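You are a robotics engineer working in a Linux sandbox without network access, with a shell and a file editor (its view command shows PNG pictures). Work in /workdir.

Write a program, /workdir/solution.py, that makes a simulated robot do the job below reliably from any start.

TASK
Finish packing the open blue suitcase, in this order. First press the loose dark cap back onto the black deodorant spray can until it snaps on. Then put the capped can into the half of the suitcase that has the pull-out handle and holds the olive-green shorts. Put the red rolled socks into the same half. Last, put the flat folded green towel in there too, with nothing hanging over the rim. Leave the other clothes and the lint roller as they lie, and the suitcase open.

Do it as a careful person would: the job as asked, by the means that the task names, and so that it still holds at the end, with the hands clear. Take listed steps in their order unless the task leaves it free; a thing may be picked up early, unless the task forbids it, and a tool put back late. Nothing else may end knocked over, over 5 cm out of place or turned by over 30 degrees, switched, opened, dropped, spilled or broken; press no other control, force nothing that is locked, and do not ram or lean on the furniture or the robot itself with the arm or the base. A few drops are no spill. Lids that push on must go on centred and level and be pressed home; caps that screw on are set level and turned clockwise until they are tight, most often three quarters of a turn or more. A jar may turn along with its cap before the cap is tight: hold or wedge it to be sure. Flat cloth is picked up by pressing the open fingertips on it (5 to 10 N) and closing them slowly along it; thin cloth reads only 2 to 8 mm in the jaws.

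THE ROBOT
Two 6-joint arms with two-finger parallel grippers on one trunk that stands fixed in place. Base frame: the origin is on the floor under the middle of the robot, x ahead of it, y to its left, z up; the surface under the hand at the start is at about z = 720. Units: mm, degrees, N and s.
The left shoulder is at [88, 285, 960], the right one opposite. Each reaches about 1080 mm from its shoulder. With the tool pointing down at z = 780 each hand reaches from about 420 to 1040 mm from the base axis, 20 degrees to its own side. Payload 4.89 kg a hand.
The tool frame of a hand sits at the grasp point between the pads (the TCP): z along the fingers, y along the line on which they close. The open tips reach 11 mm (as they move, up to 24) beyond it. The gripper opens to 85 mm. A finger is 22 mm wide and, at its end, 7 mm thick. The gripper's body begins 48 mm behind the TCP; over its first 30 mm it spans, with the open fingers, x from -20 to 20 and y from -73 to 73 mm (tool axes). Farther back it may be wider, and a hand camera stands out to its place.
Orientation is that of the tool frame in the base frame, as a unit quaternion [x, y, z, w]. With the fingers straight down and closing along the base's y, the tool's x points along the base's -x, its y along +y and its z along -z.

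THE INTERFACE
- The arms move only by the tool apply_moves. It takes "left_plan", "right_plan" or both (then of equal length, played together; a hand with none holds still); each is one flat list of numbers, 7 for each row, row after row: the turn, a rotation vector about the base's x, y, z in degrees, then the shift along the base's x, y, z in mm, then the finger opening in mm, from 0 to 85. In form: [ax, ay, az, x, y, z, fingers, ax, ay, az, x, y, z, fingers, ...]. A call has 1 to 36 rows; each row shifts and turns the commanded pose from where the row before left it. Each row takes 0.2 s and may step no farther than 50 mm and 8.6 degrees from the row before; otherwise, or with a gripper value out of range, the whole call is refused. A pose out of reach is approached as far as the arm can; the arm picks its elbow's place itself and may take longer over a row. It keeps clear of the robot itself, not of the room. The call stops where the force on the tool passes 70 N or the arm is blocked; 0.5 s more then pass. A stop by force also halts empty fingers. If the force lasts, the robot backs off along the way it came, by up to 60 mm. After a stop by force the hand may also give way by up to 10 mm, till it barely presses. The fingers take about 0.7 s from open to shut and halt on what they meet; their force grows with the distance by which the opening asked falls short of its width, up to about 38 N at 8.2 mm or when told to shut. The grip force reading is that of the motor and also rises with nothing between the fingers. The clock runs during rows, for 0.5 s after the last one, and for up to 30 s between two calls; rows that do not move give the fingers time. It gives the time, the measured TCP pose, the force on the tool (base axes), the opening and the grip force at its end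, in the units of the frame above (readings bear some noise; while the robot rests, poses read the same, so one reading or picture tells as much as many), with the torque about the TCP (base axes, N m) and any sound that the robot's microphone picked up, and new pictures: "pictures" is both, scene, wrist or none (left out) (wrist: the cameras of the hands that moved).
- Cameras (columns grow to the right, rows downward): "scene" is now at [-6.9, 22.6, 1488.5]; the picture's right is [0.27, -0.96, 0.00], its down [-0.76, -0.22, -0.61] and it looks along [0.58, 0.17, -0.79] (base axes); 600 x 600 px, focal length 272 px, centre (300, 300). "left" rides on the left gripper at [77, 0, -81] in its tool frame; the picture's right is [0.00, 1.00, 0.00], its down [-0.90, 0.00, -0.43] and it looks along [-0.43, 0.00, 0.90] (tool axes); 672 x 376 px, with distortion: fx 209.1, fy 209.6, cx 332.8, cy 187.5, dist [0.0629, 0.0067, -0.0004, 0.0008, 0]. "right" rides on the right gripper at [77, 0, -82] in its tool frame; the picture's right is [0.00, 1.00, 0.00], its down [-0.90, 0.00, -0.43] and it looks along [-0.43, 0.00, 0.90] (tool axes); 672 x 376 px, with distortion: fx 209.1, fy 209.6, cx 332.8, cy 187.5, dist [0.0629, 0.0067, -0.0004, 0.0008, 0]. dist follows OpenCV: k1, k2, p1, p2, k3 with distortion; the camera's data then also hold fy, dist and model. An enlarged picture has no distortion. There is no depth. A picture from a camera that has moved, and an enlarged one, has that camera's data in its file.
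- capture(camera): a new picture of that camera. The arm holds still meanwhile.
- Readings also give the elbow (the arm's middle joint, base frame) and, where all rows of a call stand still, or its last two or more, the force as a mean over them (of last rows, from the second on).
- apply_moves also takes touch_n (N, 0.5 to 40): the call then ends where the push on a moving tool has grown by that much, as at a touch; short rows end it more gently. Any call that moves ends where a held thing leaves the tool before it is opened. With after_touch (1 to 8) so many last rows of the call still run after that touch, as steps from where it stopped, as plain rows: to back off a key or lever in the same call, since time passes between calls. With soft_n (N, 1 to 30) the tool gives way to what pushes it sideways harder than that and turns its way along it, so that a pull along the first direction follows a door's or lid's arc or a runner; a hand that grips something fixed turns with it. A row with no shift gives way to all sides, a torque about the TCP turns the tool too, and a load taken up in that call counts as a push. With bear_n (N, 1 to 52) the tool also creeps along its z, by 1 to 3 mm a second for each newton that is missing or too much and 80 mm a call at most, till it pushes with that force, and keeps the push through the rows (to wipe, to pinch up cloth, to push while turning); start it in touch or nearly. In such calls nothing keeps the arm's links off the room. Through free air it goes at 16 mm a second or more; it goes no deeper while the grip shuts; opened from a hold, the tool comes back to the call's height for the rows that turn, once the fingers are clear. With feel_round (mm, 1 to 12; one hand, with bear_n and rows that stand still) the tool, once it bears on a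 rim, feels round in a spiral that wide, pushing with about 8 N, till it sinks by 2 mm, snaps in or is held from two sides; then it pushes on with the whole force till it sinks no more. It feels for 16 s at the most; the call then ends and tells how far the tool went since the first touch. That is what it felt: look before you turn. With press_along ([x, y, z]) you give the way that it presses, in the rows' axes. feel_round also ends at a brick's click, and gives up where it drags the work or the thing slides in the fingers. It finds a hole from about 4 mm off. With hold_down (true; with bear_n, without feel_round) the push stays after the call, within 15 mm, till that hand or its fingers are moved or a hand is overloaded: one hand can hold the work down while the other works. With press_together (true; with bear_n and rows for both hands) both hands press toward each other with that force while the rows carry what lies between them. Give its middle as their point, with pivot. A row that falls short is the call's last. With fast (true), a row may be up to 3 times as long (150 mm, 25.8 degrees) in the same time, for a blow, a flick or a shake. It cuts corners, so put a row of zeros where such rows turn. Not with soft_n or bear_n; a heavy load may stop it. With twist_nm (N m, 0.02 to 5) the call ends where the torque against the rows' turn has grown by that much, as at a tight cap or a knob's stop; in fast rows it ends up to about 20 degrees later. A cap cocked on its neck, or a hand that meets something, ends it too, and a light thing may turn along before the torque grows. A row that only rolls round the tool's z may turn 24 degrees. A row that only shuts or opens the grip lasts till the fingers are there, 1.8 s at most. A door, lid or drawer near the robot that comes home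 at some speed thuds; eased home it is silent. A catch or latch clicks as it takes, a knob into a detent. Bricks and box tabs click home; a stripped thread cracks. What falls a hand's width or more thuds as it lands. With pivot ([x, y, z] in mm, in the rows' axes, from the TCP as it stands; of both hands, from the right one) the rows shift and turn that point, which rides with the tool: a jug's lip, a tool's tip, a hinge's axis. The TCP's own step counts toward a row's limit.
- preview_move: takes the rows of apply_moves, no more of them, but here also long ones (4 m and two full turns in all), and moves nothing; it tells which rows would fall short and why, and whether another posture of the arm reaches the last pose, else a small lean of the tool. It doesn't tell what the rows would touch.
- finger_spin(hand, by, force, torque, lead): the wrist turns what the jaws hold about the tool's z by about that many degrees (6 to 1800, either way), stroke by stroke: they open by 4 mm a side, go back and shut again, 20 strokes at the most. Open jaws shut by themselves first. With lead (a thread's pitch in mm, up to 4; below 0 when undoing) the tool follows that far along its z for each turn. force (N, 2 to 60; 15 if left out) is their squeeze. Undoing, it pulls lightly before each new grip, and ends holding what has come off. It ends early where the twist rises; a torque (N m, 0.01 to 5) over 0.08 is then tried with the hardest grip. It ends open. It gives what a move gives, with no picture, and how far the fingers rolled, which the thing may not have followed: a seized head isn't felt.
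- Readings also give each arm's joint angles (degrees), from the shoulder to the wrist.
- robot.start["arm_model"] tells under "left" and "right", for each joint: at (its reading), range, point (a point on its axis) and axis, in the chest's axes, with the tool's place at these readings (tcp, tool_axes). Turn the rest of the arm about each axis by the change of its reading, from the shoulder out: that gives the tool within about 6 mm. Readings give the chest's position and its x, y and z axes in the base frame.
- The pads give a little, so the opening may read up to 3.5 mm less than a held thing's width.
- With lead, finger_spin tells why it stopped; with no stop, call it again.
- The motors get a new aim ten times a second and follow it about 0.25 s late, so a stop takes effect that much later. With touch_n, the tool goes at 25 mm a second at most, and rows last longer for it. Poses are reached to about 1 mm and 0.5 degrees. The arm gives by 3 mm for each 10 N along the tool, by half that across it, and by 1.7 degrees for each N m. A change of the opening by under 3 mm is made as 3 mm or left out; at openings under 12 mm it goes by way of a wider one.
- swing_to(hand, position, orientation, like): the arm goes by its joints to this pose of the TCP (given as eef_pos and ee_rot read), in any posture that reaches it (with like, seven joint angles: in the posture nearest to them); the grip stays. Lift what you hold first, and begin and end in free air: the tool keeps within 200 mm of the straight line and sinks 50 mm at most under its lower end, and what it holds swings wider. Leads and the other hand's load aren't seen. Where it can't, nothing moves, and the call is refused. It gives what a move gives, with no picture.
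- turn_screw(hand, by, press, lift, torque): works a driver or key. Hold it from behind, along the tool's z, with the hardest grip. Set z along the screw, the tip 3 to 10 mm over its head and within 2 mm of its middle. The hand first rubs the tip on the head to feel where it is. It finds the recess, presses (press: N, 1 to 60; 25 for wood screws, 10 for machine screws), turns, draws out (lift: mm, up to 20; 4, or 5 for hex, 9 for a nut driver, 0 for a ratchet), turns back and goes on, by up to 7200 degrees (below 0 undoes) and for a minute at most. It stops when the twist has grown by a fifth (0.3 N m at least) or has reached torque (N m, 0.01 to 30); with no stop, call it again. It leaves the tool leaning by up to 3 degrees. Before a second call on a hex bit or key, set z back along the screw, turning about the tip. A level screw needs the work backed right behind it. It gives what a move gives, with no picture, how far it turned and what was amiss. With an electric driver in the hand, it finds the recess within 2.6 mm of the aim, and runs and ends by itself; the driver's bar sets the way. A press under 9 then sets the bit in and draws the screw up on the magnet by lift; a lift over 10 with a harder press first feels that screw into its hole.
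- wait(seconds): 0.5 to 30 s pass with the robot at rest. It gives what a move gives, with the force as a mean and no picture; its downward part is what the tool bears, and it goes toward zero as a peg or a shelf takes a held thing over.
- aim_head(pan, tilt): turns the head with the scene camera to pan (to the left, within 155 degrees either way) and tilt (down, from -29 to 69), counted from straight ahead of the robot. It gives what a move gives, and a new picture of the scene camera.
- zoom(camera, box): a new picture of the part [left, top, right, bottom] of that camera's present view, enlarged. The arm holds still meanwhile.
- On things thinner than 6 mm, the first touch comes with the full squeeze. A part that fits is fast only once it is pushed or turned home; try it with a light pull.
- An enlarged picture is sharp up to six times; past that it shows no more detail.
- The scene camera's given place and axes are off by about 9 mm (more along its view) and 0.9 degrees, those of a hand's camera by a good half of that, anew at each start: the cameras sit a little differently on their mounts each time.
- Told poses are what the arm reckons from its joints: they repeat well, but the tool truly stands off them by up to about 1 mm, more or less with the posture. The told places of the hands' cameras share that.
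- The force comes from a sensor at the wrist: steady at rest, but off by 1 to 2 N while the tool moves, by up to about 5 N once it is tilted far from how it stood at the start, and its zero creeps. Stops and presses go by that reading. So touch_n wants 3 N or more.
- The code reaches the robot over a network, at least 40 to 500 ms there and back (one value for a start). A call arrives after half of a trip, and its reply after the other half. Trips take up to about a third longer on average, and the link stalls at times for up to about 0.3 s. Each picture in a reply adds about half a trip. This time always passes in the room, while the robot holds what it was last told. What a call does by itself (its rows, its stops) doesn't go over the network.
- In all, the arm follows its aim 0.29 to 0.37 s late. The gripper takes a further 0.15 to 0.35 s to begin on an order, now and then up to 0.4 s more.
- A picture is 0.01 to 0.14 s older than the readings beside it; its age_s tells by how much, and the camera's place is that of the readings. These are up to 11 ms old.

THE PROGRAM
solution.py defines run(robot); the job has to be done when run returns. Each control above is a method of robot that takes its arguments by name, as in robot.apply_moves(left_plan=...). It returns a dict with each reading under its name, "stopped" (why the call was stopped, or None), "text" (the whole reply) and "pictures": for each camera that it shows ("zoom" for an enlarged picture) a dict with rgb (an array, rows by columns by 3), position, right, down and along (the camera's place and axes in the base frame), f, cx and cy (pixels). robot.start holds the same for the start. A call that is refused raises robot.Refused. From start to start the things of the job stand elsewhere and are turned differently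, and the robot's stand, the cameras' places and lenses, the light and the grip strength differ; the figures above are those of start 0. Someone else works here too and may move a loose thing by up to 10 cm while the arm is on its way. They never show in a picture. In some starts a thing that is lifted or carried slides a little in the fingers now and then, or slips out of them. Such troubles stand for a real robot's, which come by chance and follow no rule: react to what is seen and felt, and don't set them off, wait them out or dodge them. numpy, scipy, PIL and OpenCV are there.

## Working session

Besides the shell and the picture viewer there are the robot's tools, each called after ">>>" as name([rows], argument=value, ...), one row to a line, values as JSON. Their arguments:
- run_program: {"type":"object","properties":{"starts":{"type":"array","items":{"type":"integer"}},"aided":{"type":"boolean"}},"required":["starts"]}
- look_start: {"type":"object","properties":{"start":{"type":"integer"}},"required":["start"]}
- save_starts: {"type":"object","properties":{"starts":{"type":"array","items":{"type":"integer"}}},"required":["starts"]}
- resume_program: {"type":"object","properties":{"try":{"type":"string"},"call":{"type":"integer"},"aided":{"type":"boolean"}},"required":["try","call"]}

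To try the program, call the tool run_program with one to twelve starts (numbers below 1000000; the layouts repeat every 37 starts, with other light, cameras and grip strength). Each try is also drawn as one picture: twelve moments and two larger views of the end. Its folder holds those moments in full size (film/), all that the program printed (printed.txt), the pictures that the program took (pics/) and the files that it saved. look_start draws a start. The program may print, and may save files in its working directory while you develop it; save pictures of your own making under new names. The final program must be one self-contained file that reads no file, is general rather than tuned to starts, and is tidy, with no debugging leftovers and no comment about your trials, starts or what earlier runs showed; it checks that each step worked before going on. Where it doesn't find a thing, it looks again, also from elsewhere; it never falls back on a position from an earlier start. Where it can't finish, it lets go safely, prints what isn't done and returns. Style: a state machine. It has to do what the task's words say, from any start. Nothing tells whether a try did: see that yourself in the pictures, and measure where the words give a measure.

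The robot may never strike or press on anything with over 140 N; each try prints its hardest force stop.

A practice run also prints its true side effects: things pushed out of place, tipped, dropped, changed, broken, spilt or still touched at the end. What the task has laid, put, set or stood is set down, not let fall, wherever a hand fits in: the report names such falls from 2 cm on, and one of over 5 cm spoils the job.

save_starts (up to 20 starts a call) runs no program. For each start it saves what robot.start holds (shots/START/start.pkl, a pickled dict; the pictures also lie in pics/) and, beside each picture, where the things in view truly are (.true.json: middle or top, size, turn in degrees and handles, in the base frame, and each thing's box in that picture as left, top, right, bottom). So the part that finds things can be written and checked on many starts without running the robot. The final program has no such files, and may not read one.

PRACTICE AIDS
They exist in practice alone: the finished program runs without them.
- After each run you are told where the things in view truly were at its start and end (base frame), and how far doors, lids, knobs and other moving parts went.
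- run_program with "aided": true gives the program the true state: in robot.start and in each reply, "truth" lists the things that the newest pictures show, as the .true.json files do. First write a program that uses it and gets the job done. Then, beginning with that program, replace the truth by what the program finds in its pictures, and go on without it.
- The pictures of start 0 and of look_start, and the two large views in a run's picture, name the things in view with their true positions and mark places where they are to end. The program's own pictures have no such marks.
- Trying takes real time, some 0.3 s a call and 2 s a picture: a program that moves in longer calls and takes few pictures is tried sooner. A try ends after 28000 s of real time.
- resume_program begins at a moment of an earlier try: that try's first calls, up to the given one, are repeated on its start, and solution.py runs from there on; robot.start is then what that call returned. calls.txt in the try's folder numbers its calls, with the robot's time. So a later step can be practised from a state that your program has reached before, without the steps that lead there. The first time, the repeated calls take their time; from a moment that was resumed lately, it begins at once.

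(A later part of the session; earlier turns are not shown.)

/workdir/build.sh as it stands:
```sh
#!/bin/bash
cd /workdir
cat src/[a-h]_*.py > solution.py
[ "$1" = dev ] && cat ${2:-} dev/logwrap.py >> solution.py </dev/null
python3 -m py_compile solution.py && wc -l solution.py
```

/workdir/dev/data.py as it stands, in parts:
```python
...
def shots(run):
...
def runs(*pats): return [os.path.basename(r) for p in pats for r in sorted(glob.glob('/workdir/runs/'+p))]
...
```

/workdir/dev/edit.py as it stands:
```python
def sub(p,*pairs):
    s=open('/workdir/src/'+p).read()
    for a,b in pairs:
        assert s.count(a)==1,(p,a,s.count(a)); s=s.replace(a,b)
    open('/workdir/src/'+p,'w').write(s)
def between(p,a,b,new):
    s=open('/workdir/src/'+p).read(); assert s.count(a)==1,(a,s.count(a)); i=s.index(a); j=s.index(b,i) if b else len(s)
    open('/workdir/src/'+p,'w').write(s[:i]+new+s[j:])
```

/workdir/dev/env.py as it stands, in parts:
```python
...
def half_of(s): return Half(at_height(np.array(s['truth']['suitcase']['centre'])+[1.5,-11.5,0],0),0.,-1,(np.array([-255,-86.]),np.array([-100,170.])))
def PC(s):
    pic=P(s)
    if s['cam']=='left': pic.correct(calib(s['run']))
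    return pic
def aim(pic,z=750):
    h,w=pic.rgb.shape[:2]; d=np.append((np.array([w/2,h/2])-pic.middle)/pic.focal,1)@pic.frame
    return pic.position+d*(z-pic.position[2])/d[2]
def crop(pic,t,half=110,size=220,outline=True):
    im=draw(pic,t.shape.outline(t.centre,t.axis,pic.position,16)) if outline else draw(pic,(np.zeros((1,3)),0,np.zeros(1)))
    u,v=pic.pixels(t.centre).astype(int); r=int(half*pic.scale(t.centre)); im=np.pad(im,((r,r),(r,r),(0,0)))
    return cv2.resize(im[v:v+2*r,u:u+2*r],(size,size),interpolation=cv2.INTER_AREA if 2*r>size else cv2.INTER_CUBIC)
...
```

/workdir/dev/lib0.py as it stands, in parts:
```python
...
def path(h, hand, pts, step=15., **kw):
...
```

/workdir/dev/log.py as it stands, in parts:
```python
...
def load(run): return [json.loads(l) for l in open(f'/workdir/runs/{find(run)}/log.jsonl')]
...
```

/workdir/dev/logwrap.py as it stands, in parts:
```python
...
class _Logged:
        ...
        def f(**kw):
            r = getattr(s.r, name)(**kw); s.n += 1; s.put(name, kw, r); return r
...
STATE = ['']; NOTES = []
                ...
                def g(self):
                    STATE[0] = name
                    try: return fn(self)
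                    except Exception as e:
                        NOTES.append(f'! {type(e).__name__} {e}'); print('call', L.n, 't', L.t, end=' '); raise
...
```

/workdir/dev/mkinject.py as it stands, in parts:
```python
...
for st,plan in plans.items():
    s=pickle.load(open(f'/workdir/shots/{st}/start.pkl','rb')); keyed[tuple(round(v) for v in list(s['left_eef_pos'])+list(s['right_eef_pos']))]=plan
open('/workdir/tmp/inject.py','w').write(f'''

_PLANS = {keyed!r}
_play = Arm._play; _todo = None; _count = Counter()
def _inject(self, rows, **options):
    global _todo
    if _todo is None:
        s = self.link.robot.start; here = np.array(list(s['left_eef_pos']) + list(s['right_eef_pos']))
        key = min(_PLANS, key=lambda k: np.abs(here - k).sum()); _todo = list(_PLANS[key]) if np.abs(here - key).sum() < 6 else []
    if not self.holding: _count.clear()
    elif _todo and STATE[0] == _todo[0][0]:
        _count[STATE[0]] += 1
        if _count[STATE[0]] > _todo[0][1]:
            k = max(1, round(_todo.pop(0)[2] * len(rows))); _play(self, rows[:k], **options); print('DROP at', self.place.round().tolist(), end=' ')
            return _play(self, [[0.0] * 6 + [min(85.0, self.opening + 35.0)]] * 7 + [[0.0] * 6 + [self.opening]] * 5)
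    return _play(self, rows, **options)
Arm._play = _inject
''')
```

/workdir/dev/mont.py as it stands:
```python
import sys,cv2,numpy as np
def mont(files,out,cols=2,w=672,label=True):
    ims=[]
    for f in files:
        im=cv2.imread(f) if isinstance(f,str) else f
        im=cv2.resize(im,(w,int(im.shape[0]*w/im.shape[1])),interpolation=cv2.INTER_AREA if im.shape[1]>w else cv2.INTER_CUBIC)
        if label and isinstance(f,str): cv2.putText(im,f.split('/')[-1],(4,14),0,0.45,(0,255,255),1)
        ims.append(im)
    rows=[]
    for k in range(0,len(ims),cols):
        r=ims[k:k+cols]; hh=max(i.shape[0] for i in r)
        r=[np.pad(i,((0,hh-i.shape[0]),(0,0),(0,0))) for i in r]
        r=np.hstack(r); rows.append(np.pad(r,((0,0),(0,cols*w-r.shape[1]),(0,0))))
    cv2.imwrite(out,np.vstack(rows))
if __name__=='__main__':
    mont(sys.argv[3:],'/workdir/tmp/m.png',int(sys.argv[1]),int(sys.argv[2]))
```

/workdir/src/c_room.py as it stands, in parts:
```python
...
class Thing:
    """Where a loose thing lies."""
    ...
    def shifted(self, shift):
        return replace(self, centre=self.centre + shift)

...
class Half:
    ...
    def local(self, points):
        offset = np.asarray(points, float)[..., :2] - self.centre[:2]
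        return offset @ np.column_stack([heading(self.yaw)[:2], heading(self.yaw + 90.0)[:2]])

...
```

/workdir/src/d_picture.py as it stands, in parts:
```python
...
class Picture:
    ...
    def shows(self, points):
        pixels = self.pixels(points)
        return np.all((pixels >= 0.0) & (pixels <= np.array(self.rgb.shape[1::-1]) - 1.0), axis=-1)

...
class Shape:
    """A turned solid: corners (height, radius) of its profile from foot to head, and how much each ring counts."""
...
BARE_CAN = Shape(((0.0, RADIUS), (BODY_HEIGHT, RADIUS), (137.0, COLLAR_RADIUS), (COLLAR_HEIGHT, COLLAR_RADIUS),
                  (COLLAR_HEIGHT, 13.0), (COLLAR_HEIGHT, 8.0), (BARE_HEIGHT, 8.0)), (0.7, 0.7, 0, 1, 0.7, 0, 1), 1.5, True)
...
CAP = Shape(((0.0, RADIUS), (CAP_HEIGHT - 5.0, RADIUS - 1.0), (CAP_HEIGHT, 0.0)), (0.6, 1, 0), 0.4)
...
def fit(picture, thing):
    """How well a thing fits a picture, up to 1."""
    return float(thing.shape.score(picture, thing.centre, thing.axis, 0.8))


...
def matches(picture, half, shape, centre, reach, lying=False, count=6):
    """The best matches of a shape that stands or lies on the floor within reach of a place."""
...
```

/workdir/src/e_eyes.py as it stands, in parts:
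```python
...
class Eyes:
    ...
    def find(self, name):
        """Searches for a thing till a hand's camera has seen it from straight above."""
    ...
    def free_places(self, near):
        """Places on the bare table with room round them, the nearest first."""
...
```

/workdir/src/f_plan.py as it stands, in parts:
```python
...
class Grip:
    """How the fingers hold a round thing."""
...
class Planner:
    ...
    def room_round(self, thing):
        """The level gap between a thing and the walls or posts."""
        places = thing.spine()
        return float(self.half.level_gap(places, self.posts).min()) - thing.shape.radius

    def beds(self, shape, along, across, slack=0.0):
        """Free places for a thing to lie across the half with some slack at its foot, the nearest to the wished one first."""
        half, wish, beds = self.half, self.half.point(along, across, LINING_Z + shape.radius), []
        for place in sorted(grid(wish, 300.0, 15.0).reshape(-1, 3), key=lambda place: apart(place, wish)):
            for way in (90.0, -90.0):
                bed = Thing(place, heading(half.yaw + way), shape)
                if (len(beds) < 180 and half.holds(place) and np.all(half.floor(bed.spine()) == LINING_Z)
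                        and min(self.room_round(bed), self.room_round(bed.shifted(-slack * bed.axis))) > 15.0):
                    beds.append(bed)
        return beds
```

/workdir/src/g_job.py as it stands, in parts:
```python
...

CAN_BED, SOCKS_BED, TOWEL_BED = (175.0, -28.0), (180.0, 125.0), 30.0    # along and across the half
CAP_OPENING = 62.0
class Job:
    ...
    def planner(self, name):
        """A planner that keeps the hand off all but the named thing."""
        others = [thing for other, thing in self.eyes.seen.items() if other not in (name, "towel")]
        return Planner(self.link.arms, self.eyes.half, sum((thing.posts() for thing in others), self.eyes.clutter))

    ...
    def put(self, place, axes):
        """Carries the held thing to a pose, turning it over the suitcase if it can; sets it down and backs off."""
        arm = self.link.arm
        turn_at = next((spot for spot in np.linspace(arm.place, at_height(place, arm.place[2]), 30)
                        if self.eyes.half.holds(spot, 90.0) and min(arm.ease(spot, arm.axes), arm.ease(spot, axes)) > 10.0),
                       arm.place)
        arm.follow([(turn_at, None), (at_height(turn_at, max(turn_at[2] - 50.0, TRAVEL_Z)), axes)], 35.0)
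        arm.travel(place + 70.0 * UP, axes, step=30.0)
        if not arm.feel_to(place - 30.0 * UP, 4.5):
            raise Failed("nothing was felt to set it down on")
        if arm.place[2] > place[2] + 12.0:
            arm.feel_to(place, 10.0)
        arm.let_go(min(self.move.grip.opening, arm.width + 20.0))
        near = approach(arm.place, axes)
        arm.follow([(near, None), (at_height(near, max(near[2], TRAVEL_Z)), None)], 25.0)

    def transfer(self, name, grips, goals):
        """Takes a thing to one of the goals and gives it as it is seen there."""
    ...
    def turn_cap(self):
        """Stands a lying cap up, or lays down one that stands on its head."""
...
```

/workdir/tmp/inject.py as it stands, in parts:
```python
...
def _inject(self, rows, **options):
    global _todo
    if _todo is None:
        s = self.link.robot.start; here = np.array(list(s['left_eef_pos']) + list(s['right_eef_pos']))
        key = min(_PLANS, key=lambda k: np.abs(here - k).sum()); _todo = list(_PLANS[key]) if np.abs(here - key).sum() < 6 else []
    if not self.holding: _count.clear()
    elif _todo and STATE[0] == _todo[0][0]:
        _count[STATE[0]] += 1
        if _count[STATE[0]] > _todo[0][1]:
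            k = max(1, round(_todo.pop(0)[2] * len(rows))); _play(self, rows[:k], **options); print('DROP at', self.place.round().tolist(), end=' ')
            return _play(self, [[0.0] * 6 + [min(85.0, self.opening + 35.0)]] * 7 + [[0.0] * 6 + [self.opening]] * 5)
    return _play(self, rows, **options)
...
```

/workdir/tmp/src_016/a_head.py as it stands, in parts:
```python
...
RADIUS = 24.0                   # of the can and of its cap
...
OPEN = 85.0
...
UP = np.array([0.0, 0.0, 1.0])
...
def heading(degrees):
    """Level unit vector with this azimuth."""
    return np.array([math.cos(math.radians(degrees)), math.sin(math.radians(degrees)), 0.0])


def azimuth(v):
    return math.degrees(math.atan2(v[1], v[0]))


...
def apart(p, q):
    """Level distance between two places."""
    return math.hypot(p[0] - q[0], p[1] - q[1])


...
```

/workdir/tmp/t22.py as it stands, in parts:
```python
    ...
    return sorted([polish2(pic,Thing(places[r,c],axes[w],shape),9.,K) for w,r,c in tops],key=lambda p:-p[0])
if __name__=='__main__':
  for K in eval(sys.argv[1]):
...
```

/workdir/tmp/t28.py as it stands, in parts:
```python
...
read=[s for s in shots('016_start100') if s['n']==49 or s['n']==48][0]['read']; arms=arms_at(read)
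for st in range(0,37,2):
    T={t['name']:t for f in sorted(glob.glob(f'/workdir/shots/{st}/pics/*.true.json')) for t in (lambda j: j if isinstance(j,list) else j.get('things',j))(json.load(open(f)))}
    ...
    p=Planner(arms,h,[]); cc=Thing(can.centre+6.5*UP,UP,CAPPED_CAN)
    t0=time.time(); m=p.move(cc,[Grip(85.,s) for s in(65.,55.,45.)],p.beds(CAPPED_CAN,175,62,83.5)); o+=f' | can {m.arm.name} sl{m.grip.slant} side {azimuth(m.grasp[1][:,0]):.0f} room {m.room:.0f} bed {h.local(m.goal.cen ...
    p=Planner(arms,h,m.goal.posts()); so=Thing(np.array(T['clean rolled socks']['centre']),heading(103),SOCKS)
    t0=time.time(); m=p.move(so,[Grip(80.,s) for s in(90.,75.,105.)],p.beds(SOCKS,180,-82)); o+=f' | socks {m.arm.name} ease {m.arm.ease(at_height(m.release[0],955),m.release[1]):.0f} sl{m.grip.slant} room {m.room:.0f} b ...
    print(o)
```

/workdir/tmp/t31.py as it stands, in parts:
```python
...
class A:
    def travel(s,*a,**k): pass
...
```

```bash
cd /workdir && python3 - <<'E'
import sys; sys.path.insert(0,'dev')
from edit import *
sub('f_plan.py',('bed.axis))) > 15.0):','bed.axis))) > 9.0):'))
sub('g_job.py',('(175.0, -28.0), (180.0, 125.0)','(175.0, -10.0), (180.0, 130.0)'),
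('''        arm.travel(place + 70.0 * UP, axes, step=30.0)
''','''        arm.travel(place + 100.0 * UP, axes, step=30.0)
'''))
E
sed -i 's/CAPPED_CAN,175,62,83.5/CAPPED_CAN,175,-10,83.5/; s/SOCKS,180,-82/SOCKS,180,130/; s/range(0,37,2)/range(0,37,4)/' tmp/t28.py; python3 tmp/t28.py | cut -d'|' -f2-
```

```text
 can left sl65.0 side -140 room 42 bed [175. -10.] 90 roll -20>60 0.2s | socks left ease 116 sl90.0 room 12 bed [180. 130.] roll 63>-114 0.1s
 can left sl65.0 side -140 room 45 bed [175. -10.] 90 roll -21>64 0.2s | socks left ease 35 sl90.0 room 11 bed [180. 130.] roll 65>-112 0.1s
 can left sl65.0 side -120 room 37 bed [175. -10.] 90 roll -25>66 0.2s | socks left ease 101 sl90.0 room 12 bed [180. 130.] roll 68>-110 0.1s
 can left sl65.0 side -130 room 31 bed [175. -10.] 90 roll -26>60 0.2s | socks left ease 116 sl90.0 room 12 bed [180. 130.] roll 63>-114 0.1s
 can left sl65.0 side -140 room 40 bed [175. -10.] 90 roll -20>62 0.2s | socks left ease 76 sl90.0 room 12 bed [180. 130.] roll 64>-113 0.1s
 can left sl65.0 side -130 room 42 bed [175. -10.] 90 roll -25>62 0.2s | socks left ease 76 sl90.0 room 12 bed [180. 130.] roll 64>-113 0.1s
 can left sl65.0 side -140 room 42 bed [175. -10.] 90 roll -16>66 0.2s | socks left ease 100 sl90.0 room 11 bed [180. 130.] roll 68>-110 0.1s
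 can left sl65.0 side -130 room 41 bed [175. -10.] 90 roll -24>60 0.2s | socks left ease 116 sl90.0 room 12 bed [180. 130.] roll 63>-114 0.1s
 can left sl65.0 side -140 room 29 bed [175. -10.] 90 roll -21>64 0.2s | socks left ease 35 sl90.0 room 12 bed [180. 130.] roll 65>-112 0.1s
 can left sl65.0 side -130 room 31 bed [175. -10.] 90 roll -26>60 0.2s | socks left ease 116 sl90.0 room 12 bed [180. 130.] roll 63>-114 0.1s
```

```bash
cd /workdir && cat > dev/mkmess.py <<'E'
"""python3 dev/mkmess.py "{start: ['lay_cap'|'lay_can'|(state,name,dx,dy), ...]}" -> tmp/inject.py"""
import sys,pickle
plans=eval(sys.argv[1]); keyed={}
for st,plan in plans.items():
    s=pickle.load(open(f'/workdir/shots/{st}/start.pkl','rb')); keyed[tuple(round(v) for v in list(s['left_eef_pos'])+list(s['right_eef_pos']))]=plan
open('/workdir/tmp/inject.py','w').write(f'''

_PLANS = {keyed!r}
_mess = []
_survey = Job.survey
def _messy(self):
    nxt = _survey(self)
    s = self.link.robot.start; here = np.array(list(s['left_eef_pos']) + list(s['right_eef_pos']))
    key = min(_PLANS, key=lambda k: np.abs(here - k).sum()); _mess[:] = _PLANS[key] if np.abs(here - key).sum() < 6 else []
    for what in list(_mess):
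        if what == 'lay_cap':
            self.eyes.find('cap').axis = -UP; self.turn_cap()
        if what == 'lay_can':
            self.eyes.find('cap'); can = self.eyes.find('can')
            goals = [Thing(p + RADIUS * UP, heading(w), BARE_CAN) for p in self.eyes.free_places(can.centre + (60, 0, 0)) for w in (0, 180)]
            self.transfer('can', [Grip(OPEN, s) for s in (65.0, 55.0, 45.0)], [g for g in goals if self.planner('can').room_round(g) > 5 and self.eyes.half.local(g.centre)[0] > -225])
        if isinstance(what, str): _mess.remove(what); print('MESS', what, self.link.robot.n)
    return nxt
Job.survey = _messy
_pick = Job.close_in
def _shifted(self, name, *a):
    for m in list(_mess):
        if m[1] == name and m[0] == STATE[0]:
            _mess.remove(m); self.eyes.seen[name] = self.eyes.seen[name].shifted(np.array([m[2], m[3], 0.0])); print('SHIFT', m)
    return _pick(self, name, *a)
Job.close_in = _shifted
_edge = Job.over_towel_edge
def _shifted2(self):
    for m in list(_mess):
        if m[1] == 'towel':
            _mess.remove(m); self.eyes.seen['towel'] = self.eyes.seen['towel'].shifted(np.array([m[2], m[3], 0.0])); print('SHIFT', m)
    return _edge(self)
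Job.over_towel_edge = _shifted2
''')
E
python3 dev/mkmess.py "{0:['lay_cap'], 6:['lay_can'], 12:[('take_cap','cap',70,60),('pack_can','can',60,75),('pack_socks','socks',-70,70),('take_towel','towel',60,-80)], 2:['lay_cap']}" && ./build.sh dev tmp/inject.py
```

```text
1472 solution.py
```

>>> run_program(starts=[0,6,12,2], aided=true)

```text
start 0: the program ran to its end; ended at 548 s after 268 calls; force stops 0; side effects: none; picture: runs/021_start0/film.png
truly, at the start (base frame, mm): deodorant can middle [242.0, 136.0, 797.0], turned -142.0 degrees; suitcase middle [511.0, -134.0, 780.0], turned -90.0 degrees; clean rolled socks middle [700.0, 120.0, 748.0]; folded towel middle [352.0, 650.0, 725.0], its own corners [[457.0, 801.0, 723.0], [449.0, 799.0, 729.0], [450.0, 501.0, 728.0], [453.0, 503.0, 723.0]], 53% lying open; baggage label middle [528.0, 67.0, 816.0], its own corners [[497.0, 66.0, 794.0], [568.0, 69.0, 798.0], [537.0, 67.0, 829.0], [514.0, 67.0, 835.0]], 24% lying open; suitcase pull handle middle [407.0, -148.0, 734.0], slid to 0.0 (shut 0.0, open 400.0); olive shorts middle [331.0, -106.0, 770.0], its own corners (two of the hem, then the upper outer ends) [[258.0, 11.0, 792.0], [258.0, -207.0, 756.0], [416.0, -184.0, 747.0], [373.0, 26.0, 747.0]], the middle of its top edge [374.0, -105.0, 747.0], 27% lying open; back left castor middle [802.0, 11.0, 754.0], turned to 2.2 degrees (shut 0.0, open 360.0); back left wheel middle [822.0, 1.0, 754.0], turned to -0.0 degrees (shut 0.0, open 360.0); lid middle [350.0, 110.0, 741.0], turned -90.0 degrees; dirt-bike t-shirt middle [539.0, 327.0, 726.0], its own corners (two of the hem, then the upper outer ends) [[229.0, 272.0, 731.0], [228.0, 269.0, 727.0], [728.0, 295.0, 725.0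], [708.0, 422.0, 732.0]], the middle of its top edge [808.0, 373.0, 722.0], 51% lying open; grey lint roller roll middle [532.0, 213.0, 748.0], turned to -0.7 degrees (shut 0.0, open 360.0)
truly, at the end (base frame, mm): deodorant can middle [242.0, 136.0, 797.0], turned -142.0 degrees; suitcase middle [511.0, -134.0, 780.0], turned -90.0 degrees; clean rolled socks middle [700.0, 120.0, 748.0]; folded towel middle [352.0, 650.0, 725.0], its own corners [[457.0, 801.0, 723.0], [449.0, 799.0, 729.0], [450.0, 501.0, 728.0], [453.0, 503.0, 723.0]], 53% lying open; lock-side suitcase hook middle [355.0, -760.0, 815.0], turned to 90.0 degrees (shut 0.0, open 90.0); suitcase lid middle [512.0, -553.0, 750.0], turned to 180.0 degrees (shut 0.0, open 180.0); wheel-side suitcase hook middle [710.0, -760.0, 815.0], turned to 90.0 degrees (shut 0.0, open 90.0)
truly, parts that move: suitcase pull handle slides from 0 (shut) to 400 (open) mm: 0 at the start, 0 to 0 on the way, 0 at the end; back left castor turns from 0 (shut) to 360 (open) degrees: 2.2 at the start, 2.2 to 2.3 on the way, 2.3 at the end; back left wheel turns from 0 (shut) to 360 (open) degrees: -0 at the start, -0 to -0 on the way, -0 at the end; grey lint roller roll turns from 0 (shut) to 360 (open) degrees: -0.7 at the start, -1.2 to 0.9 on the way, 0.8 at the end; suitcase lid turns from 0 (shut) to 180 (open) degrees: 180 at the start, 180 to 180 on the way, 180 at the end; pull handle release button slides from 0 (shut) to 4 (open) mm: -0 at the start, -0 to -0 on the way, -0 at the end; first lock dial turns from 0 (shut) to 324 (open) degrees: 144 at the start, 144 to 144 on the way, 144 at the end; second lock dial turns from 0 (shut) to 324 (open) degrees: 72 at the start, 72 to 72 on the way, 72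 at the end
MESS lay_cap 39
call 54 t 108.4 TAKE_CAP: the fingers did not close round the cap
call 71 t 137.5 TAKE_CAP: the fingers did not close round the cap
call 175 t 363.4 TURN_CAP: the hand could not get round the cap
call 211 t 429.8 TURN_CAP: the cap is no longer where it was seen
call 227 t 460.5 TURN_CAP: the cap is no longer where it was seen
moved cap 21 call 237
call 241 t 486.5 TURN_CAP: the cap is no longer where it was seen
call 255 t 514.6 TURN_CAP: the cap is no longer where it was seen
call 265 t 539.2 TURN_CAP: the cap is no longer where it was seen
Not done: cap the can and pack it; pack the socks; pack the towel
end turn_cap t 548.2 calls 269 cpu 68

start 6: the program ran to its end; ended at 394 s after 148 calls; force stops 0; side effects: none; picture: runs/021_start6/film.png
truly, at the start (base frame, mm): deodorant can middle [343.0, 183.0, 797.0], turned -74.0 degrees; suitcase middle [612.0, -84.0, 780.0], turned -90.0 degrees; clean rolled socks middle [800.0, 170.0, 748.0]; folded towel middle [452.0, 700.0, 725.0], its own corners [[557.0, 852.0, 723.0], [549.0, 849.0, 729.0], [550.0, 551.0, 728.0], [553.0, 553.0, 723.0]], 53% lying open; olive shorts middle [431.0, -56.0, 770.0], its own corners (two of the hem, then the upper outer ends) [[358.0, 61.0, 792.0], [358.0, -157.0, 756.0], [516.0, -134.0, 747.0], [473.0, 76.0, 747.0]], the middle of its top edge [474.0, -55.0, 747.0], 27% lying open; lint roller middle [555.0, 258.0, 745.0], turned -86.0 degrees; dirt-bike t-shirt middle [639.0, 377.0, 726.0], its own corners (two of the hem, then the upper outer ends) [[329.0, 322.0, 731.0], [328.0, 319.0, 727.0], [828.0, 345.0, 725.0], [808.0, 472.0, 732.0]], the middle of its top edge [908.0, 424.0, 722.0], 51% lying open; suitcase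 pull handle middle [507.0, -98.0, 734.0], slid to 0.0 (shut 0.0, open 400.0); grey lint roller roll middle [632.0, 263.0, 748.0], turned to -0.7 degrees (shut 0.0, open 360.0); baggage label middle [628.0, 118.0, 816.0], its own corners [[597.0, 117.0, 794.0], [668.0, 119.0, 798.0], [637.0, 118.0, 829.0], [614.0, 117.0, 835.0]], 24% lying open; third lock dial middle [457.0, 102.0, 782.0], turned to 252.0 degrees (shut 0.0, open 324.0); second lock dial middle [442.0, 102.0, 782.0], turned to 72.0 degrees (shut 0.0, open 324.0); first lock dial middle [428.0, 102.0, 782.0], turned to 144.0 degrees (shut 0.0, open 324.0); lid middle [450.0, 160.0, 741.0], turned -90.0 degrees
truly, at the end (base frame, mm): deodorant can middle [561.0, 195.0, 744.0], turned -99.0 degrees; suitcase middle [612.0, -84.0, 780.0], turned -90.0 degrees; clean rolled socks middle [800.0, 170.0, 748.0]; folded towel middle [452.0, 700.0, 725.0], its own corners [[557.0, 852.0, 723.0], [549.0, 849.0, 729.0], [550.0, 551.0, 728.0], [553.0, 553.0, 723.0]], 53% lying open; lock-side suitcase hook middle [455.0, -710.0, 815.0], turned to 90.0 degrees (shut 0.0, open 90.0); suitcase lid middle [612.0, -503.0, 750.0], turned to 180.0 degrees (shut 0.0, open 180.0)
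truly, parts that move: suitcase pull handle slides from 0 (shut) to 400 (open) mm: 0 at the start, 0 to 0 on the way, 0 at the end; grey lint roller roll turns from 0 (shut) to 360 (open) degrees: -0.7 at the start, -5.9 to 2.3 on the way, -5.9 at the end; third lock dial turns from 0 (shut) to 324 (open) degrees: 252 at the start, 252 to 252 on the way, 252 at the end; second lock dial turns from 0 (shut) to 324 (open) degrees: 72 at the start, 72 to 72 on the way, 72 at the end; first lock dial turns from 0 (shut) to 324 (open) degrees: 144 at the start, 144 to 144 on the way, 144 at the end; suitcase lid turns from 0 (shut) to 180 (open) degrees: 180 at the start, 180 to 180 on the way, 180 at the end; pull handle release button slides from 0 (shut) to 4 (open) mm: -0 at the start, -0 to -0 on the way, -0 at the end; lock-side suitcase hook turns from 0 (shut) to 90 (open) degrees: 90 at the start, 90 to 90 on the way, 90 at the end
MESS lay_can 41
moved can 31 call 47
moved can 31 call 49
moved can 31 call 51
moved can 31 call 53
moved can 31 call 55
moved can 31 call 57
moved can 32 call 59
call 59 t 141.3 STAND_CAN: the hand could not get round the can
moved can 30 call 69
moved can 31 call 71
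moved can 31 call 73
moved can 31 call 75
moved can 25 call 77
moved can 24 call 79
moved can 31 call 81
call 81 t 204.9 STAND_CAN: the hand could not get round the can
moved can 30 call 91
moved can 31 call 93
moved can 31 call 95
moved can 31 call 97
moved can 31 call 99
moved can 31 call 101
moved can 31 call 103
call 103 t 268.1 STAND_CAN: the hand could not get round the can
moved can 31 call 111
moved can 31 call 113
moved can 31 call 115
moved can 32 call 117
moved can 32 call 119
moved can 32 call 121
moved can 31 call 123
call 123 t 325.1 STAND_CAN: the hand could not get round the can
moved can 32 call 131
moved can 32 call 133
moved can 31 call 135
moved can 31 call 137
moved can 32 call 141
moved can 32 call 143
moved can 31 call 145
call 145 t 387.8 STAND_CAN: the hand could not get round the can
Not done: cap the can and pack it; pack the socks; pack the towel
end stand_can t 394.3 calls 149 cpu 32

start 12: the program ran to its end; ended at 231 s after 113 calls; force stops 0; side effects: none; picture: runs/021_start12/film.png
truly, at the start (base frame, mm): deodorant can middle [281.0, 124.0, 797.0], turned 161.0 degrees; suitcase middle [511.0, -134.0, 780.0], turned -90.0 degrees; clean rolled socks middle [700.0, 120.0, 748.0]; folded towel middle [352.0, 650.0, 725.0], its own corners [[457.0, 801.0, 723.0], [449.0, 799.0, 729.0], [450.0, 501.0, 728.0], [453.0, 503.0, 723.0]], 53% lying open; baggage label middle [528.0, 67.0, 816.0], its own corners [[497.0, 66.0, 794.0], [568.0, 69.0, 798.0], [537.0, 67.0, 829.0], [514.0, 67.0, 835.0]], 24% lying open; suitcase pull handle middle [407.0, -148.0, 734.0], slid to 0.0 (shut 0.0, open 400.0); olive shorts middle [331.0, -106.0, 770.0], its own corners (two of the hem, then the upper outer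 ends) [[258.0, 11.0, 792.0], [258.0, -207.0, 756.0], [416.0, -184.0, 747.0], [373.0, 26.0, 747.0]], the middle of its top edge [374.0, -105.0, 747.0], 27% lying open; grey lint roller roll middle [532.0, 213.0, 748.0], turned to -0.7 degrees (shut 0.0, open 360.0); lint roller middle [455.0, 208.0, 745.0], turned -86.0 degrees; dirt-bike t-shirt middle [539.0, 327.0, 726.0], its own corners (two of the hem, then the upper outer ends) [[229.0, 272.0, 731.0], [228.0, 269.0, 727.0], [728.0, 295.0, 725.0], [708.0, 422.0, 732.0]], the middle of its top edge [808.0, 373.0, 722.0], 51% lying open; first lock dial middle [328.0, 52.0, 782.0], turned to 144.0 degrees (shut 0.0, open 324.0)
truly, at the end (base frame, mm): deodorant can middle [693.0, -163.0, 770.0], turned -1.0 degrees; suitcase middle [511.0, -134.0, 780.0], turned -90.0 degrees; clean rolled socks middle [692.0, -20.0, 774.0]; folded towel middle [547.0, -135.0, 754.0], its own corners [[658.0, -17.0, 749.0], [635.0, 16.0, 749.0], [652.0, -242.0, 756.0], [638.0, -254.0, 749.0]], 49% lying open; lock-side suitcase hook middle [355.0, -760.0, 815.0], turned to 90.0 degrees (shut 0.0, open 90.0); suitcase lid middle [512.0, -553.0, 750.0], turned to 180.0 degrees (shut 0.0, open 180.0); wheel-side suitcase hook middle [710.0, -760.0, 815.0], turned to 90.0 degrees (shut 0.0, open 90.0)
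truly, parts that move: suitcase pull handle slides from 0 (shut) to 400 (open) mm: 0 at the start, 0 to 0 on the way, 0 at the end; grey lint roller roll turns from 0 (shut) to 360 (open) degrees: -0.7 at the start, -0.7 to -0.7 on the way, -0.7 at the end; first lock dial turns from 0 (shut) to 324 (open) degrees: 144 at the start, 144 to 144 on the way, 144 at the end; suitcase lid turns from 0 (shut) to 180 (open) degrees: 180 at the start, 180 to 180 on the way, 180 at the end; pull handle release button slides from 0 (shut) to 4 (open) mm: -0 at the start, -0 to -0 on the way, -0 at the end; second lock dial turns from 0 (shut) to 324 (open) degrees: 72 at the start, 72 to 72 on the way, 72 at the end; third lock dial turns from 0 (shut) to 324 (open) degrees: 252 at the start, 252 to 252 on the way, 252 at the end; back right wheel turns from 0 (shut) to 360 (open) degrees: 0 at the start, 0 to 0 on the way, 0 at the end
SHIFT ('take_cap', 'cap', 70, 60)
moved cap 92 call 26
SHIFT ('pack_can', 'can', 60, 75)
moved can 99 call 53
SHIFT ('pack_socks', 'socks', -70, 70)
moved socks 102 call 73
SHIFT ('take_towel', 'towel', 60, -80)
moved towel 93 call 96
end inspect t 231.3 calls 114 cpu 10

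start 2: the program ran to its end; ended at 336 s after 170 calls; force stops 0; side effects: none; picture: runs/021_start2/film.png
truly, at the start (base frame, mm): deodorant can middle [329.0, 92.0, 797.0], turned 165.0 degrees; suitcase middle [611.0, -184.0, 780.0], turned -90.0 degrees; clean rolled socks middle [800.0, 70.0, 748.0]; folded towel middle [452.0, 600.0, 725.0], its own corners [[557.0, 751.0, 723.0], [549.0, 749.0, 729.0], [550.0, 451.0, 728.0], [553.0, 453.0, 723.0]], 53% lying open; baggage label middle [628.0, 17.0, 816.0], its own corners [[597.0, 16.0, 794.0], [668.0, 19.0, 798.0], [637.0, 17.0, 829.0], [614.0, 17.0, 835.0]], 24% lying open; olive shorts middle [431.0, -156.0, 770.0], its own corners (two of the hem, then the upper outer ends) [[358.0, -39.0, 792.0], [358.0, -257.0, 756.0], [516.0, -234.0, 747.0], [473.0, -24.0, 747.0]], the middle of its top edge [474.0, -155.0, 747.0], 27% lying open; lint roller middle [555.0, 158.0, 745.0], turned -86.0 degrees; grey lint roller roll middle [632.0, 163.0, 748.0], turned to -0.7 degrees (shut 0.0, open 360.0); first lock dial middle [428.0, 2.0, 782.0], turned to 144.0 degrees (shut 0.0, open 324.0); suitcase pull handle middle [507.0, -198.0, 734.0], slid to 0.0 (shut 0.0, open 400.0); lid middle [450.0, 60.0, 741.0], turned -90.0 degrees; dirt-bike t-shirt middle [639.0, 277.0, 726.0], its own corners (two of the hem, then the upper outer ends) [[329.0, 222.0, 731.0], [328.0, 219.0, 727.0], [828.0, 245.0, 725.0], [808.0, 371.0, 732.0]], the middle of its top edge [908.0, 323.0, 722.0], 51% lying open; pull handle release button middle [325.0, -198.0, 734.0], slid to -0.0 (shut 0.0, open 4.0)
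truly, at the end (base frame, mm): deodorant can middle [329.0, 92.0, 797.0], turned 165.0 degrees; suitcase middle [611.0, -184.0, 780.0], turned -90.0 degrees; clean rolled socks middle [800.0, 70.0, 748.0]; folded towel middle [452.0, 600.0, 725.0], its own corners [[557.0, 751.0, 723.0], [549.0, 749.0, 729.0], [550.0, 451.0, 728.0], [553.0, 453.0, 723.0]], 53% lying open; lock-side suitcase hook middle [455.0, -810.0, 815.0], turned to 90.0 degrees (shut 0.0, open 90.0); suitcase lid middle [612.0, -603.0, 750.0], turned to 180.0 degrees (shut 0.0, open 180.0)
truly, parts that move: grey lint roller roll turns from 0 (shut) to 360 (open) degrees: -0.7 at the start, -0.7 to 8.4 on the way, 3.4 at the end; first lock dial turns from 0 (shut) to 324 (open) degrees: 144 at the start, 144 to 144 on the way, 144 at the end; suitcase pull handle slides from 0 (shut) to 400 (open) mm: 0 at the start, 0 to 0 on the way, 0 at the end; pull handle release button slides from 0 (shut) to 4 (open) mm: -0 at the start, -0 to -0 on the way, -0 at the end; suitcase lid turns from 0 (shut) to 180 (open) degrees: 180 at the start, 180 to 180 on the way, 180 at the end; second lock dial turns from 0 (shut) to 324 (open) degrees: 72 at the start, 72 to 72 on the way, 72 at the end; third lock dial turns from 0 (shut) to 324 (open) degrees: 252 at the start, 252 to 252 on the way, 252 at the end; back left wheel turns from 0 (shut) to 360 (open) degrees: -0 at the start, -0 to -0 on the way, -0 at the end
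MESS lay_cap 42
call 56 t 117.1 TAKE_CAP: the fingers did not close round the cap
call 72 t 146.7 TAKE_CAP: the fingers did not close round the cap
call 89 t 178.8 TAKE_CAP: the fingers did not close round the cap
call 119 t 254.7 TURN_CAP: the cap is no longer where it was seen
call 131 t 275.1 TURN_CAP: the cap is no longer where it was seen
call 143 t 291.8 TURN_CAP: the cap is no longer where it was seen
call 155 t 311.0 TURN_CAP: the cap is no longer where it was seen
call 167 t 330.5 TURN_CAP: the cap is no longer where it was seen
Not done: cap the can and pack it; pack the socks; pack the towel
end turn_cap t 336.0 calls 171 cpu 38
```

```bash
cd /workdir; python3 dev/log.py 0 22 56 cap | cut -c1-210; python3 - <<'E'
import sys; sys.path.insert(0,'dev')
from env import *
S=[s for s in shots('021_start0') if s['n']>22 and s['zoom']][:12]
print([s['n'] for s in S])
mont([s['file'] for s in S],'tmp/m.png',4,350)
E
```

```text
22 zoom left cap[350,110,741]t0
     > best 0.92 ; spot cap left cap [348.7, 111.2, 741.5] up err [-1.3, 1.2, 0.5]
23 40.6 turn_cap  [429.7,640.5,1098.9] Fz 0.4 w 85.1  
24 zoom scene 
     > plan left o62.0 sl150.0 room 16 z [-0.0, -0.5, -0.87] goal [458.0, 138.0, 744.0]
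25 45.8 turn_cap  [349.3,143.8,929.3] Fz 1.4 w 62.3  cap[350,110,741]t0
26 zoom left cap[350,110,741]t0
     > best 0.76 0.43 ; check cap 1.7 cap [348.9, 109.5, 741.5] down err [-1.1, -0.5, 0.5]
27 50.6 turn_cap touch=4.0 [349.2,143.6,836.7] Fz 1.5 w 62.3  cap[350,110,741]t0
28 zoom left cap[350,110,741]t0
     > best 0.69 0.21 ; check cap 2.3 cap [349.0, 107.2, 741.5] down err [-1.0, -2.8, 0.5]
29 55.7 turn_cap touch=4.0 [349.3,111.9,746.1] Fz 1.7 w 62.3  cap[350,110,741]t0
30 57.0 turn_cap  [348.7,111.8,746.3] Fz 1.4 w 47.9  cap[349,110,741]t0
31 59.3 turn_cap  [348.6,111.8,957.2] Fz 0.8 w 47.9  cap[349,110,952]t0
32 64.2 turn_cap  [349.2,111.5,955.2] Fz 1.3 w 47.9  cap[346,108,953]t90
33 66.5 turn_cap  [461.5,142.5,846.8] Fz 2.0 w 47.9  cap[458,139,845]t90
34 70.7 turn_cap touch=4.5 [463.2,143.4,770.3] Fz 3.6 w 47.9 stopped in row 18 (left h cap[460,140,769]t90
35 71.9 turn_cap touch=10.0 [462.6,143.3,767.3] Fz 5.9 w 47.9 stopped in row 3 (left ha cap[459,140,765]t88
36 74.1 turn_cap  [462.7,143.3,767.7] Fz 2.6 w 61.9  cap[460,132,744]t90
37 76.6 turn_cap  [498.8,179.4,953.4] Fz 1.3 w 61.9  cap[460,132,744]t90
38 79.7 turn_cap  [505.7,136.9,968.3] Fz 0.1 w 85.1  cap[460,132,744]t90
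39 zoom left cap[460,132,744]t90
     > best 0.63 0.49 ; spot cap left cap [458.0, 134.0, 741.5] up err [-2.0, 2.0, -2.5]
40 81.8 size_up  [286.4,124.1,967.1] Fz 0.4 w 85.1  cap[460,132,744]t90
41 zoom left cap[460,132,744]t90
     > best 0.84 0.41 ; spot can left bare [241.0, 137.3, 797.0] up err [-1.0, 1.3, 0.0]
42 84.8 size_up  [505.5,132.1,968.2] Fz 0.4 w 85.1  cap[460,132,744]t90
43 zoom left cap[460,132,744]t90
     > best 0.65 0.40 ; spot cap left cap [458.4, 133.8, 741.5] up err [-1.6, 1.8, -2.5] ; plan left o0.0 sl0.0 room 32 z [0.0, 0.0, -1.0] goal [458.0, 134.0, 787.0]
44 88.8 probe_cap  [458.0,133.1,822.1] Fz 0.5 w 0.0  cap[460,132,744]t90
45 89.9 probe_cap  [457.9,133.1,822.0] Fz 0.2 w 0.0  cap[460,132,744]t90
46 92.6 probe_cap touch=3.5 [458.5,134.1,790.4] Fz 0.7 w 0.0 stopped in row 11 (left h cap[460,132,744]t90
47 94.8 probe_cap  [458.9,134.2,850.2] Fz -0.3 w 0.0  cap[460,132,744]t90
     > plan left o62.0 sl0.0 room 14 z [0.0, 0.0, -1.0] goal [458.0, 134.0, 742.0]
48 96.6 take_cap  [458.9,133.5,929.7] Fz -0.3 w 61.9  cap[460,132,744]t90
49 zoom left cap[460,132,744]t90
     > best 0.47 0.40 ; check cap 2.8 cap [455.9, 134.9, 741.5] up err [-4.1, 2.9, -2.5]
50 101.0 take_cap touch=4.0 [459.2,133.4,846.4] Fz 0.7 w 61.6  cap[460,132,744]t90
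51 zoom left cap[460,132,744]t90
     > best 0.46 0.35 ; check cap 0.6 cap [455.4, 135.3, 741.5] up err [-4.6, 3.3, -2.5]
52 105.4 take_cap touch=4.0 [456.4,134.9,771.9] Fz -0.4 w 61.9 stopped in row 18 (left h cap[457,133,744]t90
53 107.1 take_cap touch=8.0 [455.2,135.6,750.3] Fz 0.5 w 61.6  cap[456,133,744]t90
54 108.4 take_cap  [455.1,135.6,750.7] Fz 1.6 w 60.8  cap[456,133,744]t90
     > ! Failed the fingers did not close round the cap
55 109.7 take_cap  [455.1,135.6,750.7] Fz 0.5 w 76.4  cap[457,133,744]t90
56 112.2 take_cap  [454.8,135.9,954.9] Fz -0.5 w 76.4  cap[457,133,744]t90
[24, 26, 28, 39, 41, 43, 49, 51, 58, 60, 66, 68]
```

View /workdir/tmp/m.png

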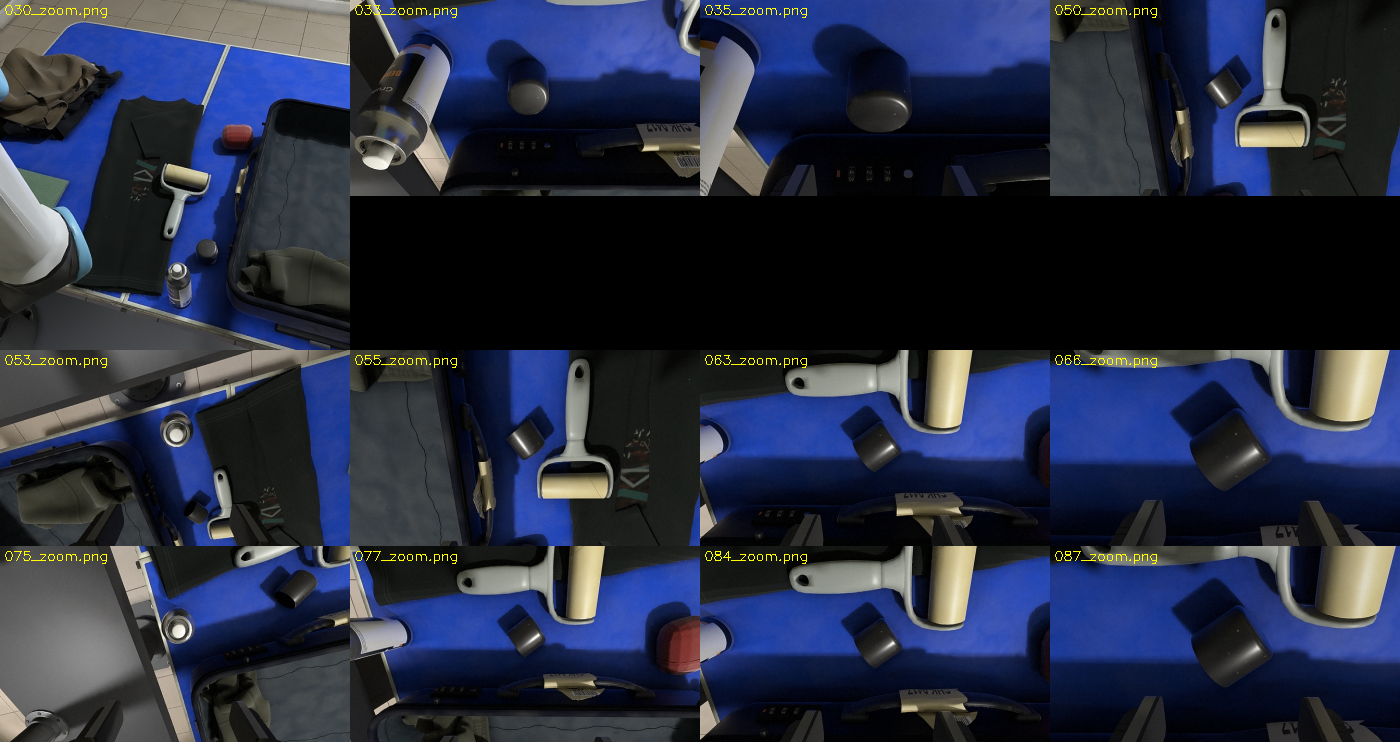

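```bash
cd /workdir && cat > tmp/t33.py <<'E'
import sys; sys.path.insert(0,'dev')
from env import *
def true_cap(s):
    t=s['truth']['cap']; c=np.array(t['centre'],float)
    return Thing(c,UP if t['tilt']<20 or t['tilt']>160 else heading(t['yaw']+90),CAP)
def cases():
    for run in runs('021_start0','021_start2'):
        for s in shots(run):
            if s['zoom'] and s['cam']!='scene' and s['n']>23:
                pic=PC(s); t=true_cap(s)
                if pic.shows(t.centre) and apart(aim(pic),t.centre)<60: yield s,pic,t
if __name__=='__main__':
    ims=[];last=None
    for s,pic,t in cases():
        key=(round(pic.position[0]/20),round(pic.position[1]/20),round(pic.position[2]/20),round(t.centre[0]/8),round(t.centre[1]/8))
        if key==last: continue
        last=key
        im=crop(pic,t,45,170); cv2.putText(im,f"{s['n']} t{s['truth']['cap']['tilt']} {fit(pic,t):.2f}",(2,12),0,.45,(0,255,255),1); ims.append(im)
    print(len(ims)); mont(ims[:40],'tmp/m.png',8,170)
E
python3 tmp/t33.py
```

```text
36
```

View /workdir/tmp/m.png

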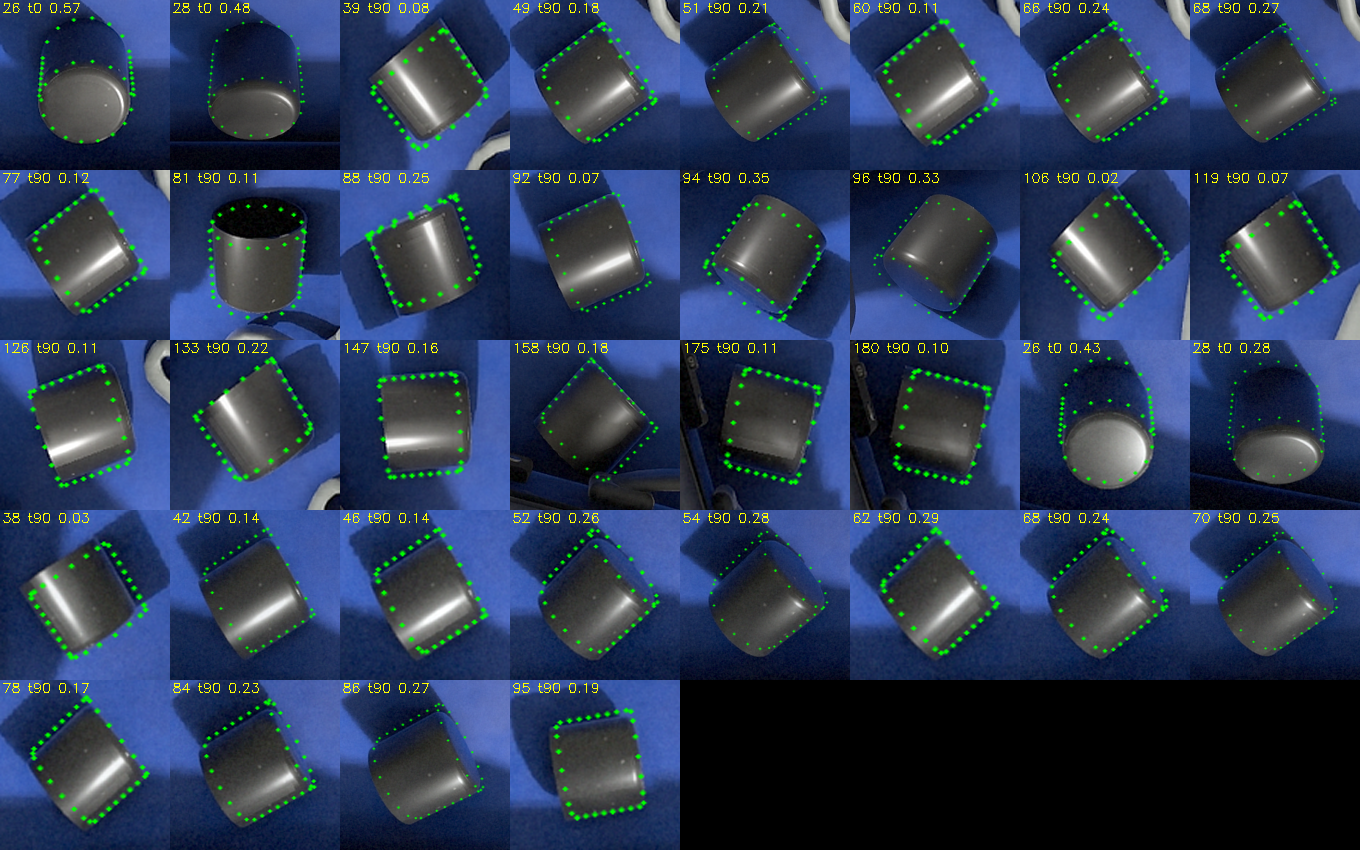

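```bash
cd /workdir && cat > tmp/t34.py <<'E'
exec(open('tmp/t33.py').read().split("if __name__")[0])
import itertools
L=[];last=None
for s,pic,t in cases():
    key=(round(pic.position[0]/20),round(pic.position[1]/20),round(pic.position[2]/20),round(t.centre[0]/8),round(t.centre[1]/8))
    if key!=last and not t.upright: L.append((s,pic,t))
    last=key
U=[]
for run in runs('019*'):
    for s in shots(run):
        if s['zoom'] and s['cam']=='left' and s['state'] in('take_cap','size_up') and s['n']<45 and s['truth']['cap']['centre'][2]<750:
            pic=PC(s); t=true_cap(s)
            if pic.shows(t.centre) and apart(aim(pic),t.centre)<25: U.append((s,pic,t))
print(len(L),len(U))
for top,r,sw,w0 in [(38,23,.4,.6),(41,23.3,.4,.6),(41,23.3,1.,.8),(41.5,22.5,1.,.8),(42,22.5,1.5,1.)]:
    S=Shape(((0.,24.),(top,r),(43.,0.)),(w0,1,0),sw) if r>=23 else Shape(((0.,24.),(top-2,23.5),(top,r),(43.,0.)),(w0,0,1,0),sw)
    o=[]
    for s,pic,t in L:
        h=half_of(s); f=matches(pic,h,S,t.centre,15.,True); u=matches(pic,h,S,t.centre,15.)
        ang=(azimuth(f[0].axis)-azimuth(t.axis)+90)%180-90
        o.append((fit(pic,f[0]),fit(pic,u[0]),abs(ang),apart(f[0].centre,t.centre)))
    o=np.array(o); p=[]
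    for s,pic,t in U:
        h=half_of(s); f=matches(pic,h,S,t.centre,15.,True); u=matches(pic,h,S,t.centre,15.)
        p.append((fit(pic,u[0]),fit(pic,f[0]),apart(u[0].centre,t.centre),s['state']=='size_up'))
    p=np.array(p); a=p[p[:,3]>0]; b=p[p[:,3]==0]
    print((top,r,sw,w0),'LYING fit',np.percentile(o[:,0],(0,20,50)).round(2),'as up',np.percentile(o[:,1],(50,100)).round(2),'wins',(o[:,0]>o[:,1]).mean().round(2),'ang>20',(o[:,2]>20).sum(),'err',np.percentile(o[:,3],(50,100)).round(1))
    print('    UP above',np.percentile(a[:,0],(0,50)).round(2),'as lying',a[:,1].max().round(2),'err',np.percentile(a[:,2],(50,100)).round(1),'| oblique',np.percentile(b[:,0],(0,50)).round(2),'err',np.percentile(b[:,2],(50,100)).round(1))
E
python3 tmp/t34.py
```

```text
32 24
(38, 23, 0.4, 0.6) LYING fit [0.44 0.54 0.6 ] as up [0.46 0.63] wins 0.91 ang>20 10 err [ 6.2 23.7]
    UP above [0.88 0.91] as lying 0.53 err [1.6 2.7] | oblique [0.79 0.83] err [1.6 3.4]
(41, 23.3, 0.4, 0.6) LYING fit [0.53 0.62 0.66] as up [0.47 0.63] wins 1.0 ang>20 4 err [ 2.4 22.7]
    UP above [0.78 0.89] as lying 0.55 err [1.5 3. ] | oblique [0.58 0.78] err [1.9 3.8]
(41, 23.3, 1.0, 0.8) LYING fit [0.53 0.63 0.69] as up [0.45 0.63] wins 1.0 ang>20 6 err [ 2.6 22.9]
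    UP above [0.79 0.88] as lying 0.5 err [1.4 3. ] | oblique [0.59 0.76] err [1.8 3.6]
(41.5, 22.5, 1.0, 0.8) LYING fit [0.57 0.65 0.7 ] as up [0.45 0.63] wins 1.0 ang>20 5 err [ 1.9 22.5]
    UP above [0.82 0.88] as lying 0.51 err [1.3 2.6] | oblique [0.7  0.79] err [1.5 3.2]
(42, 22.5, 1.5, 1.0) LYING fit [0.57 0.68 0.72] as up [0.45 0.63] wins 1.0 ang>20 4 err [ 1.8 20.5]
    UP above [0.84 0.88] as lying 0.52 err [1.3 2.6] | oblique [0.67 0.78] err [1.5 3.4]
```

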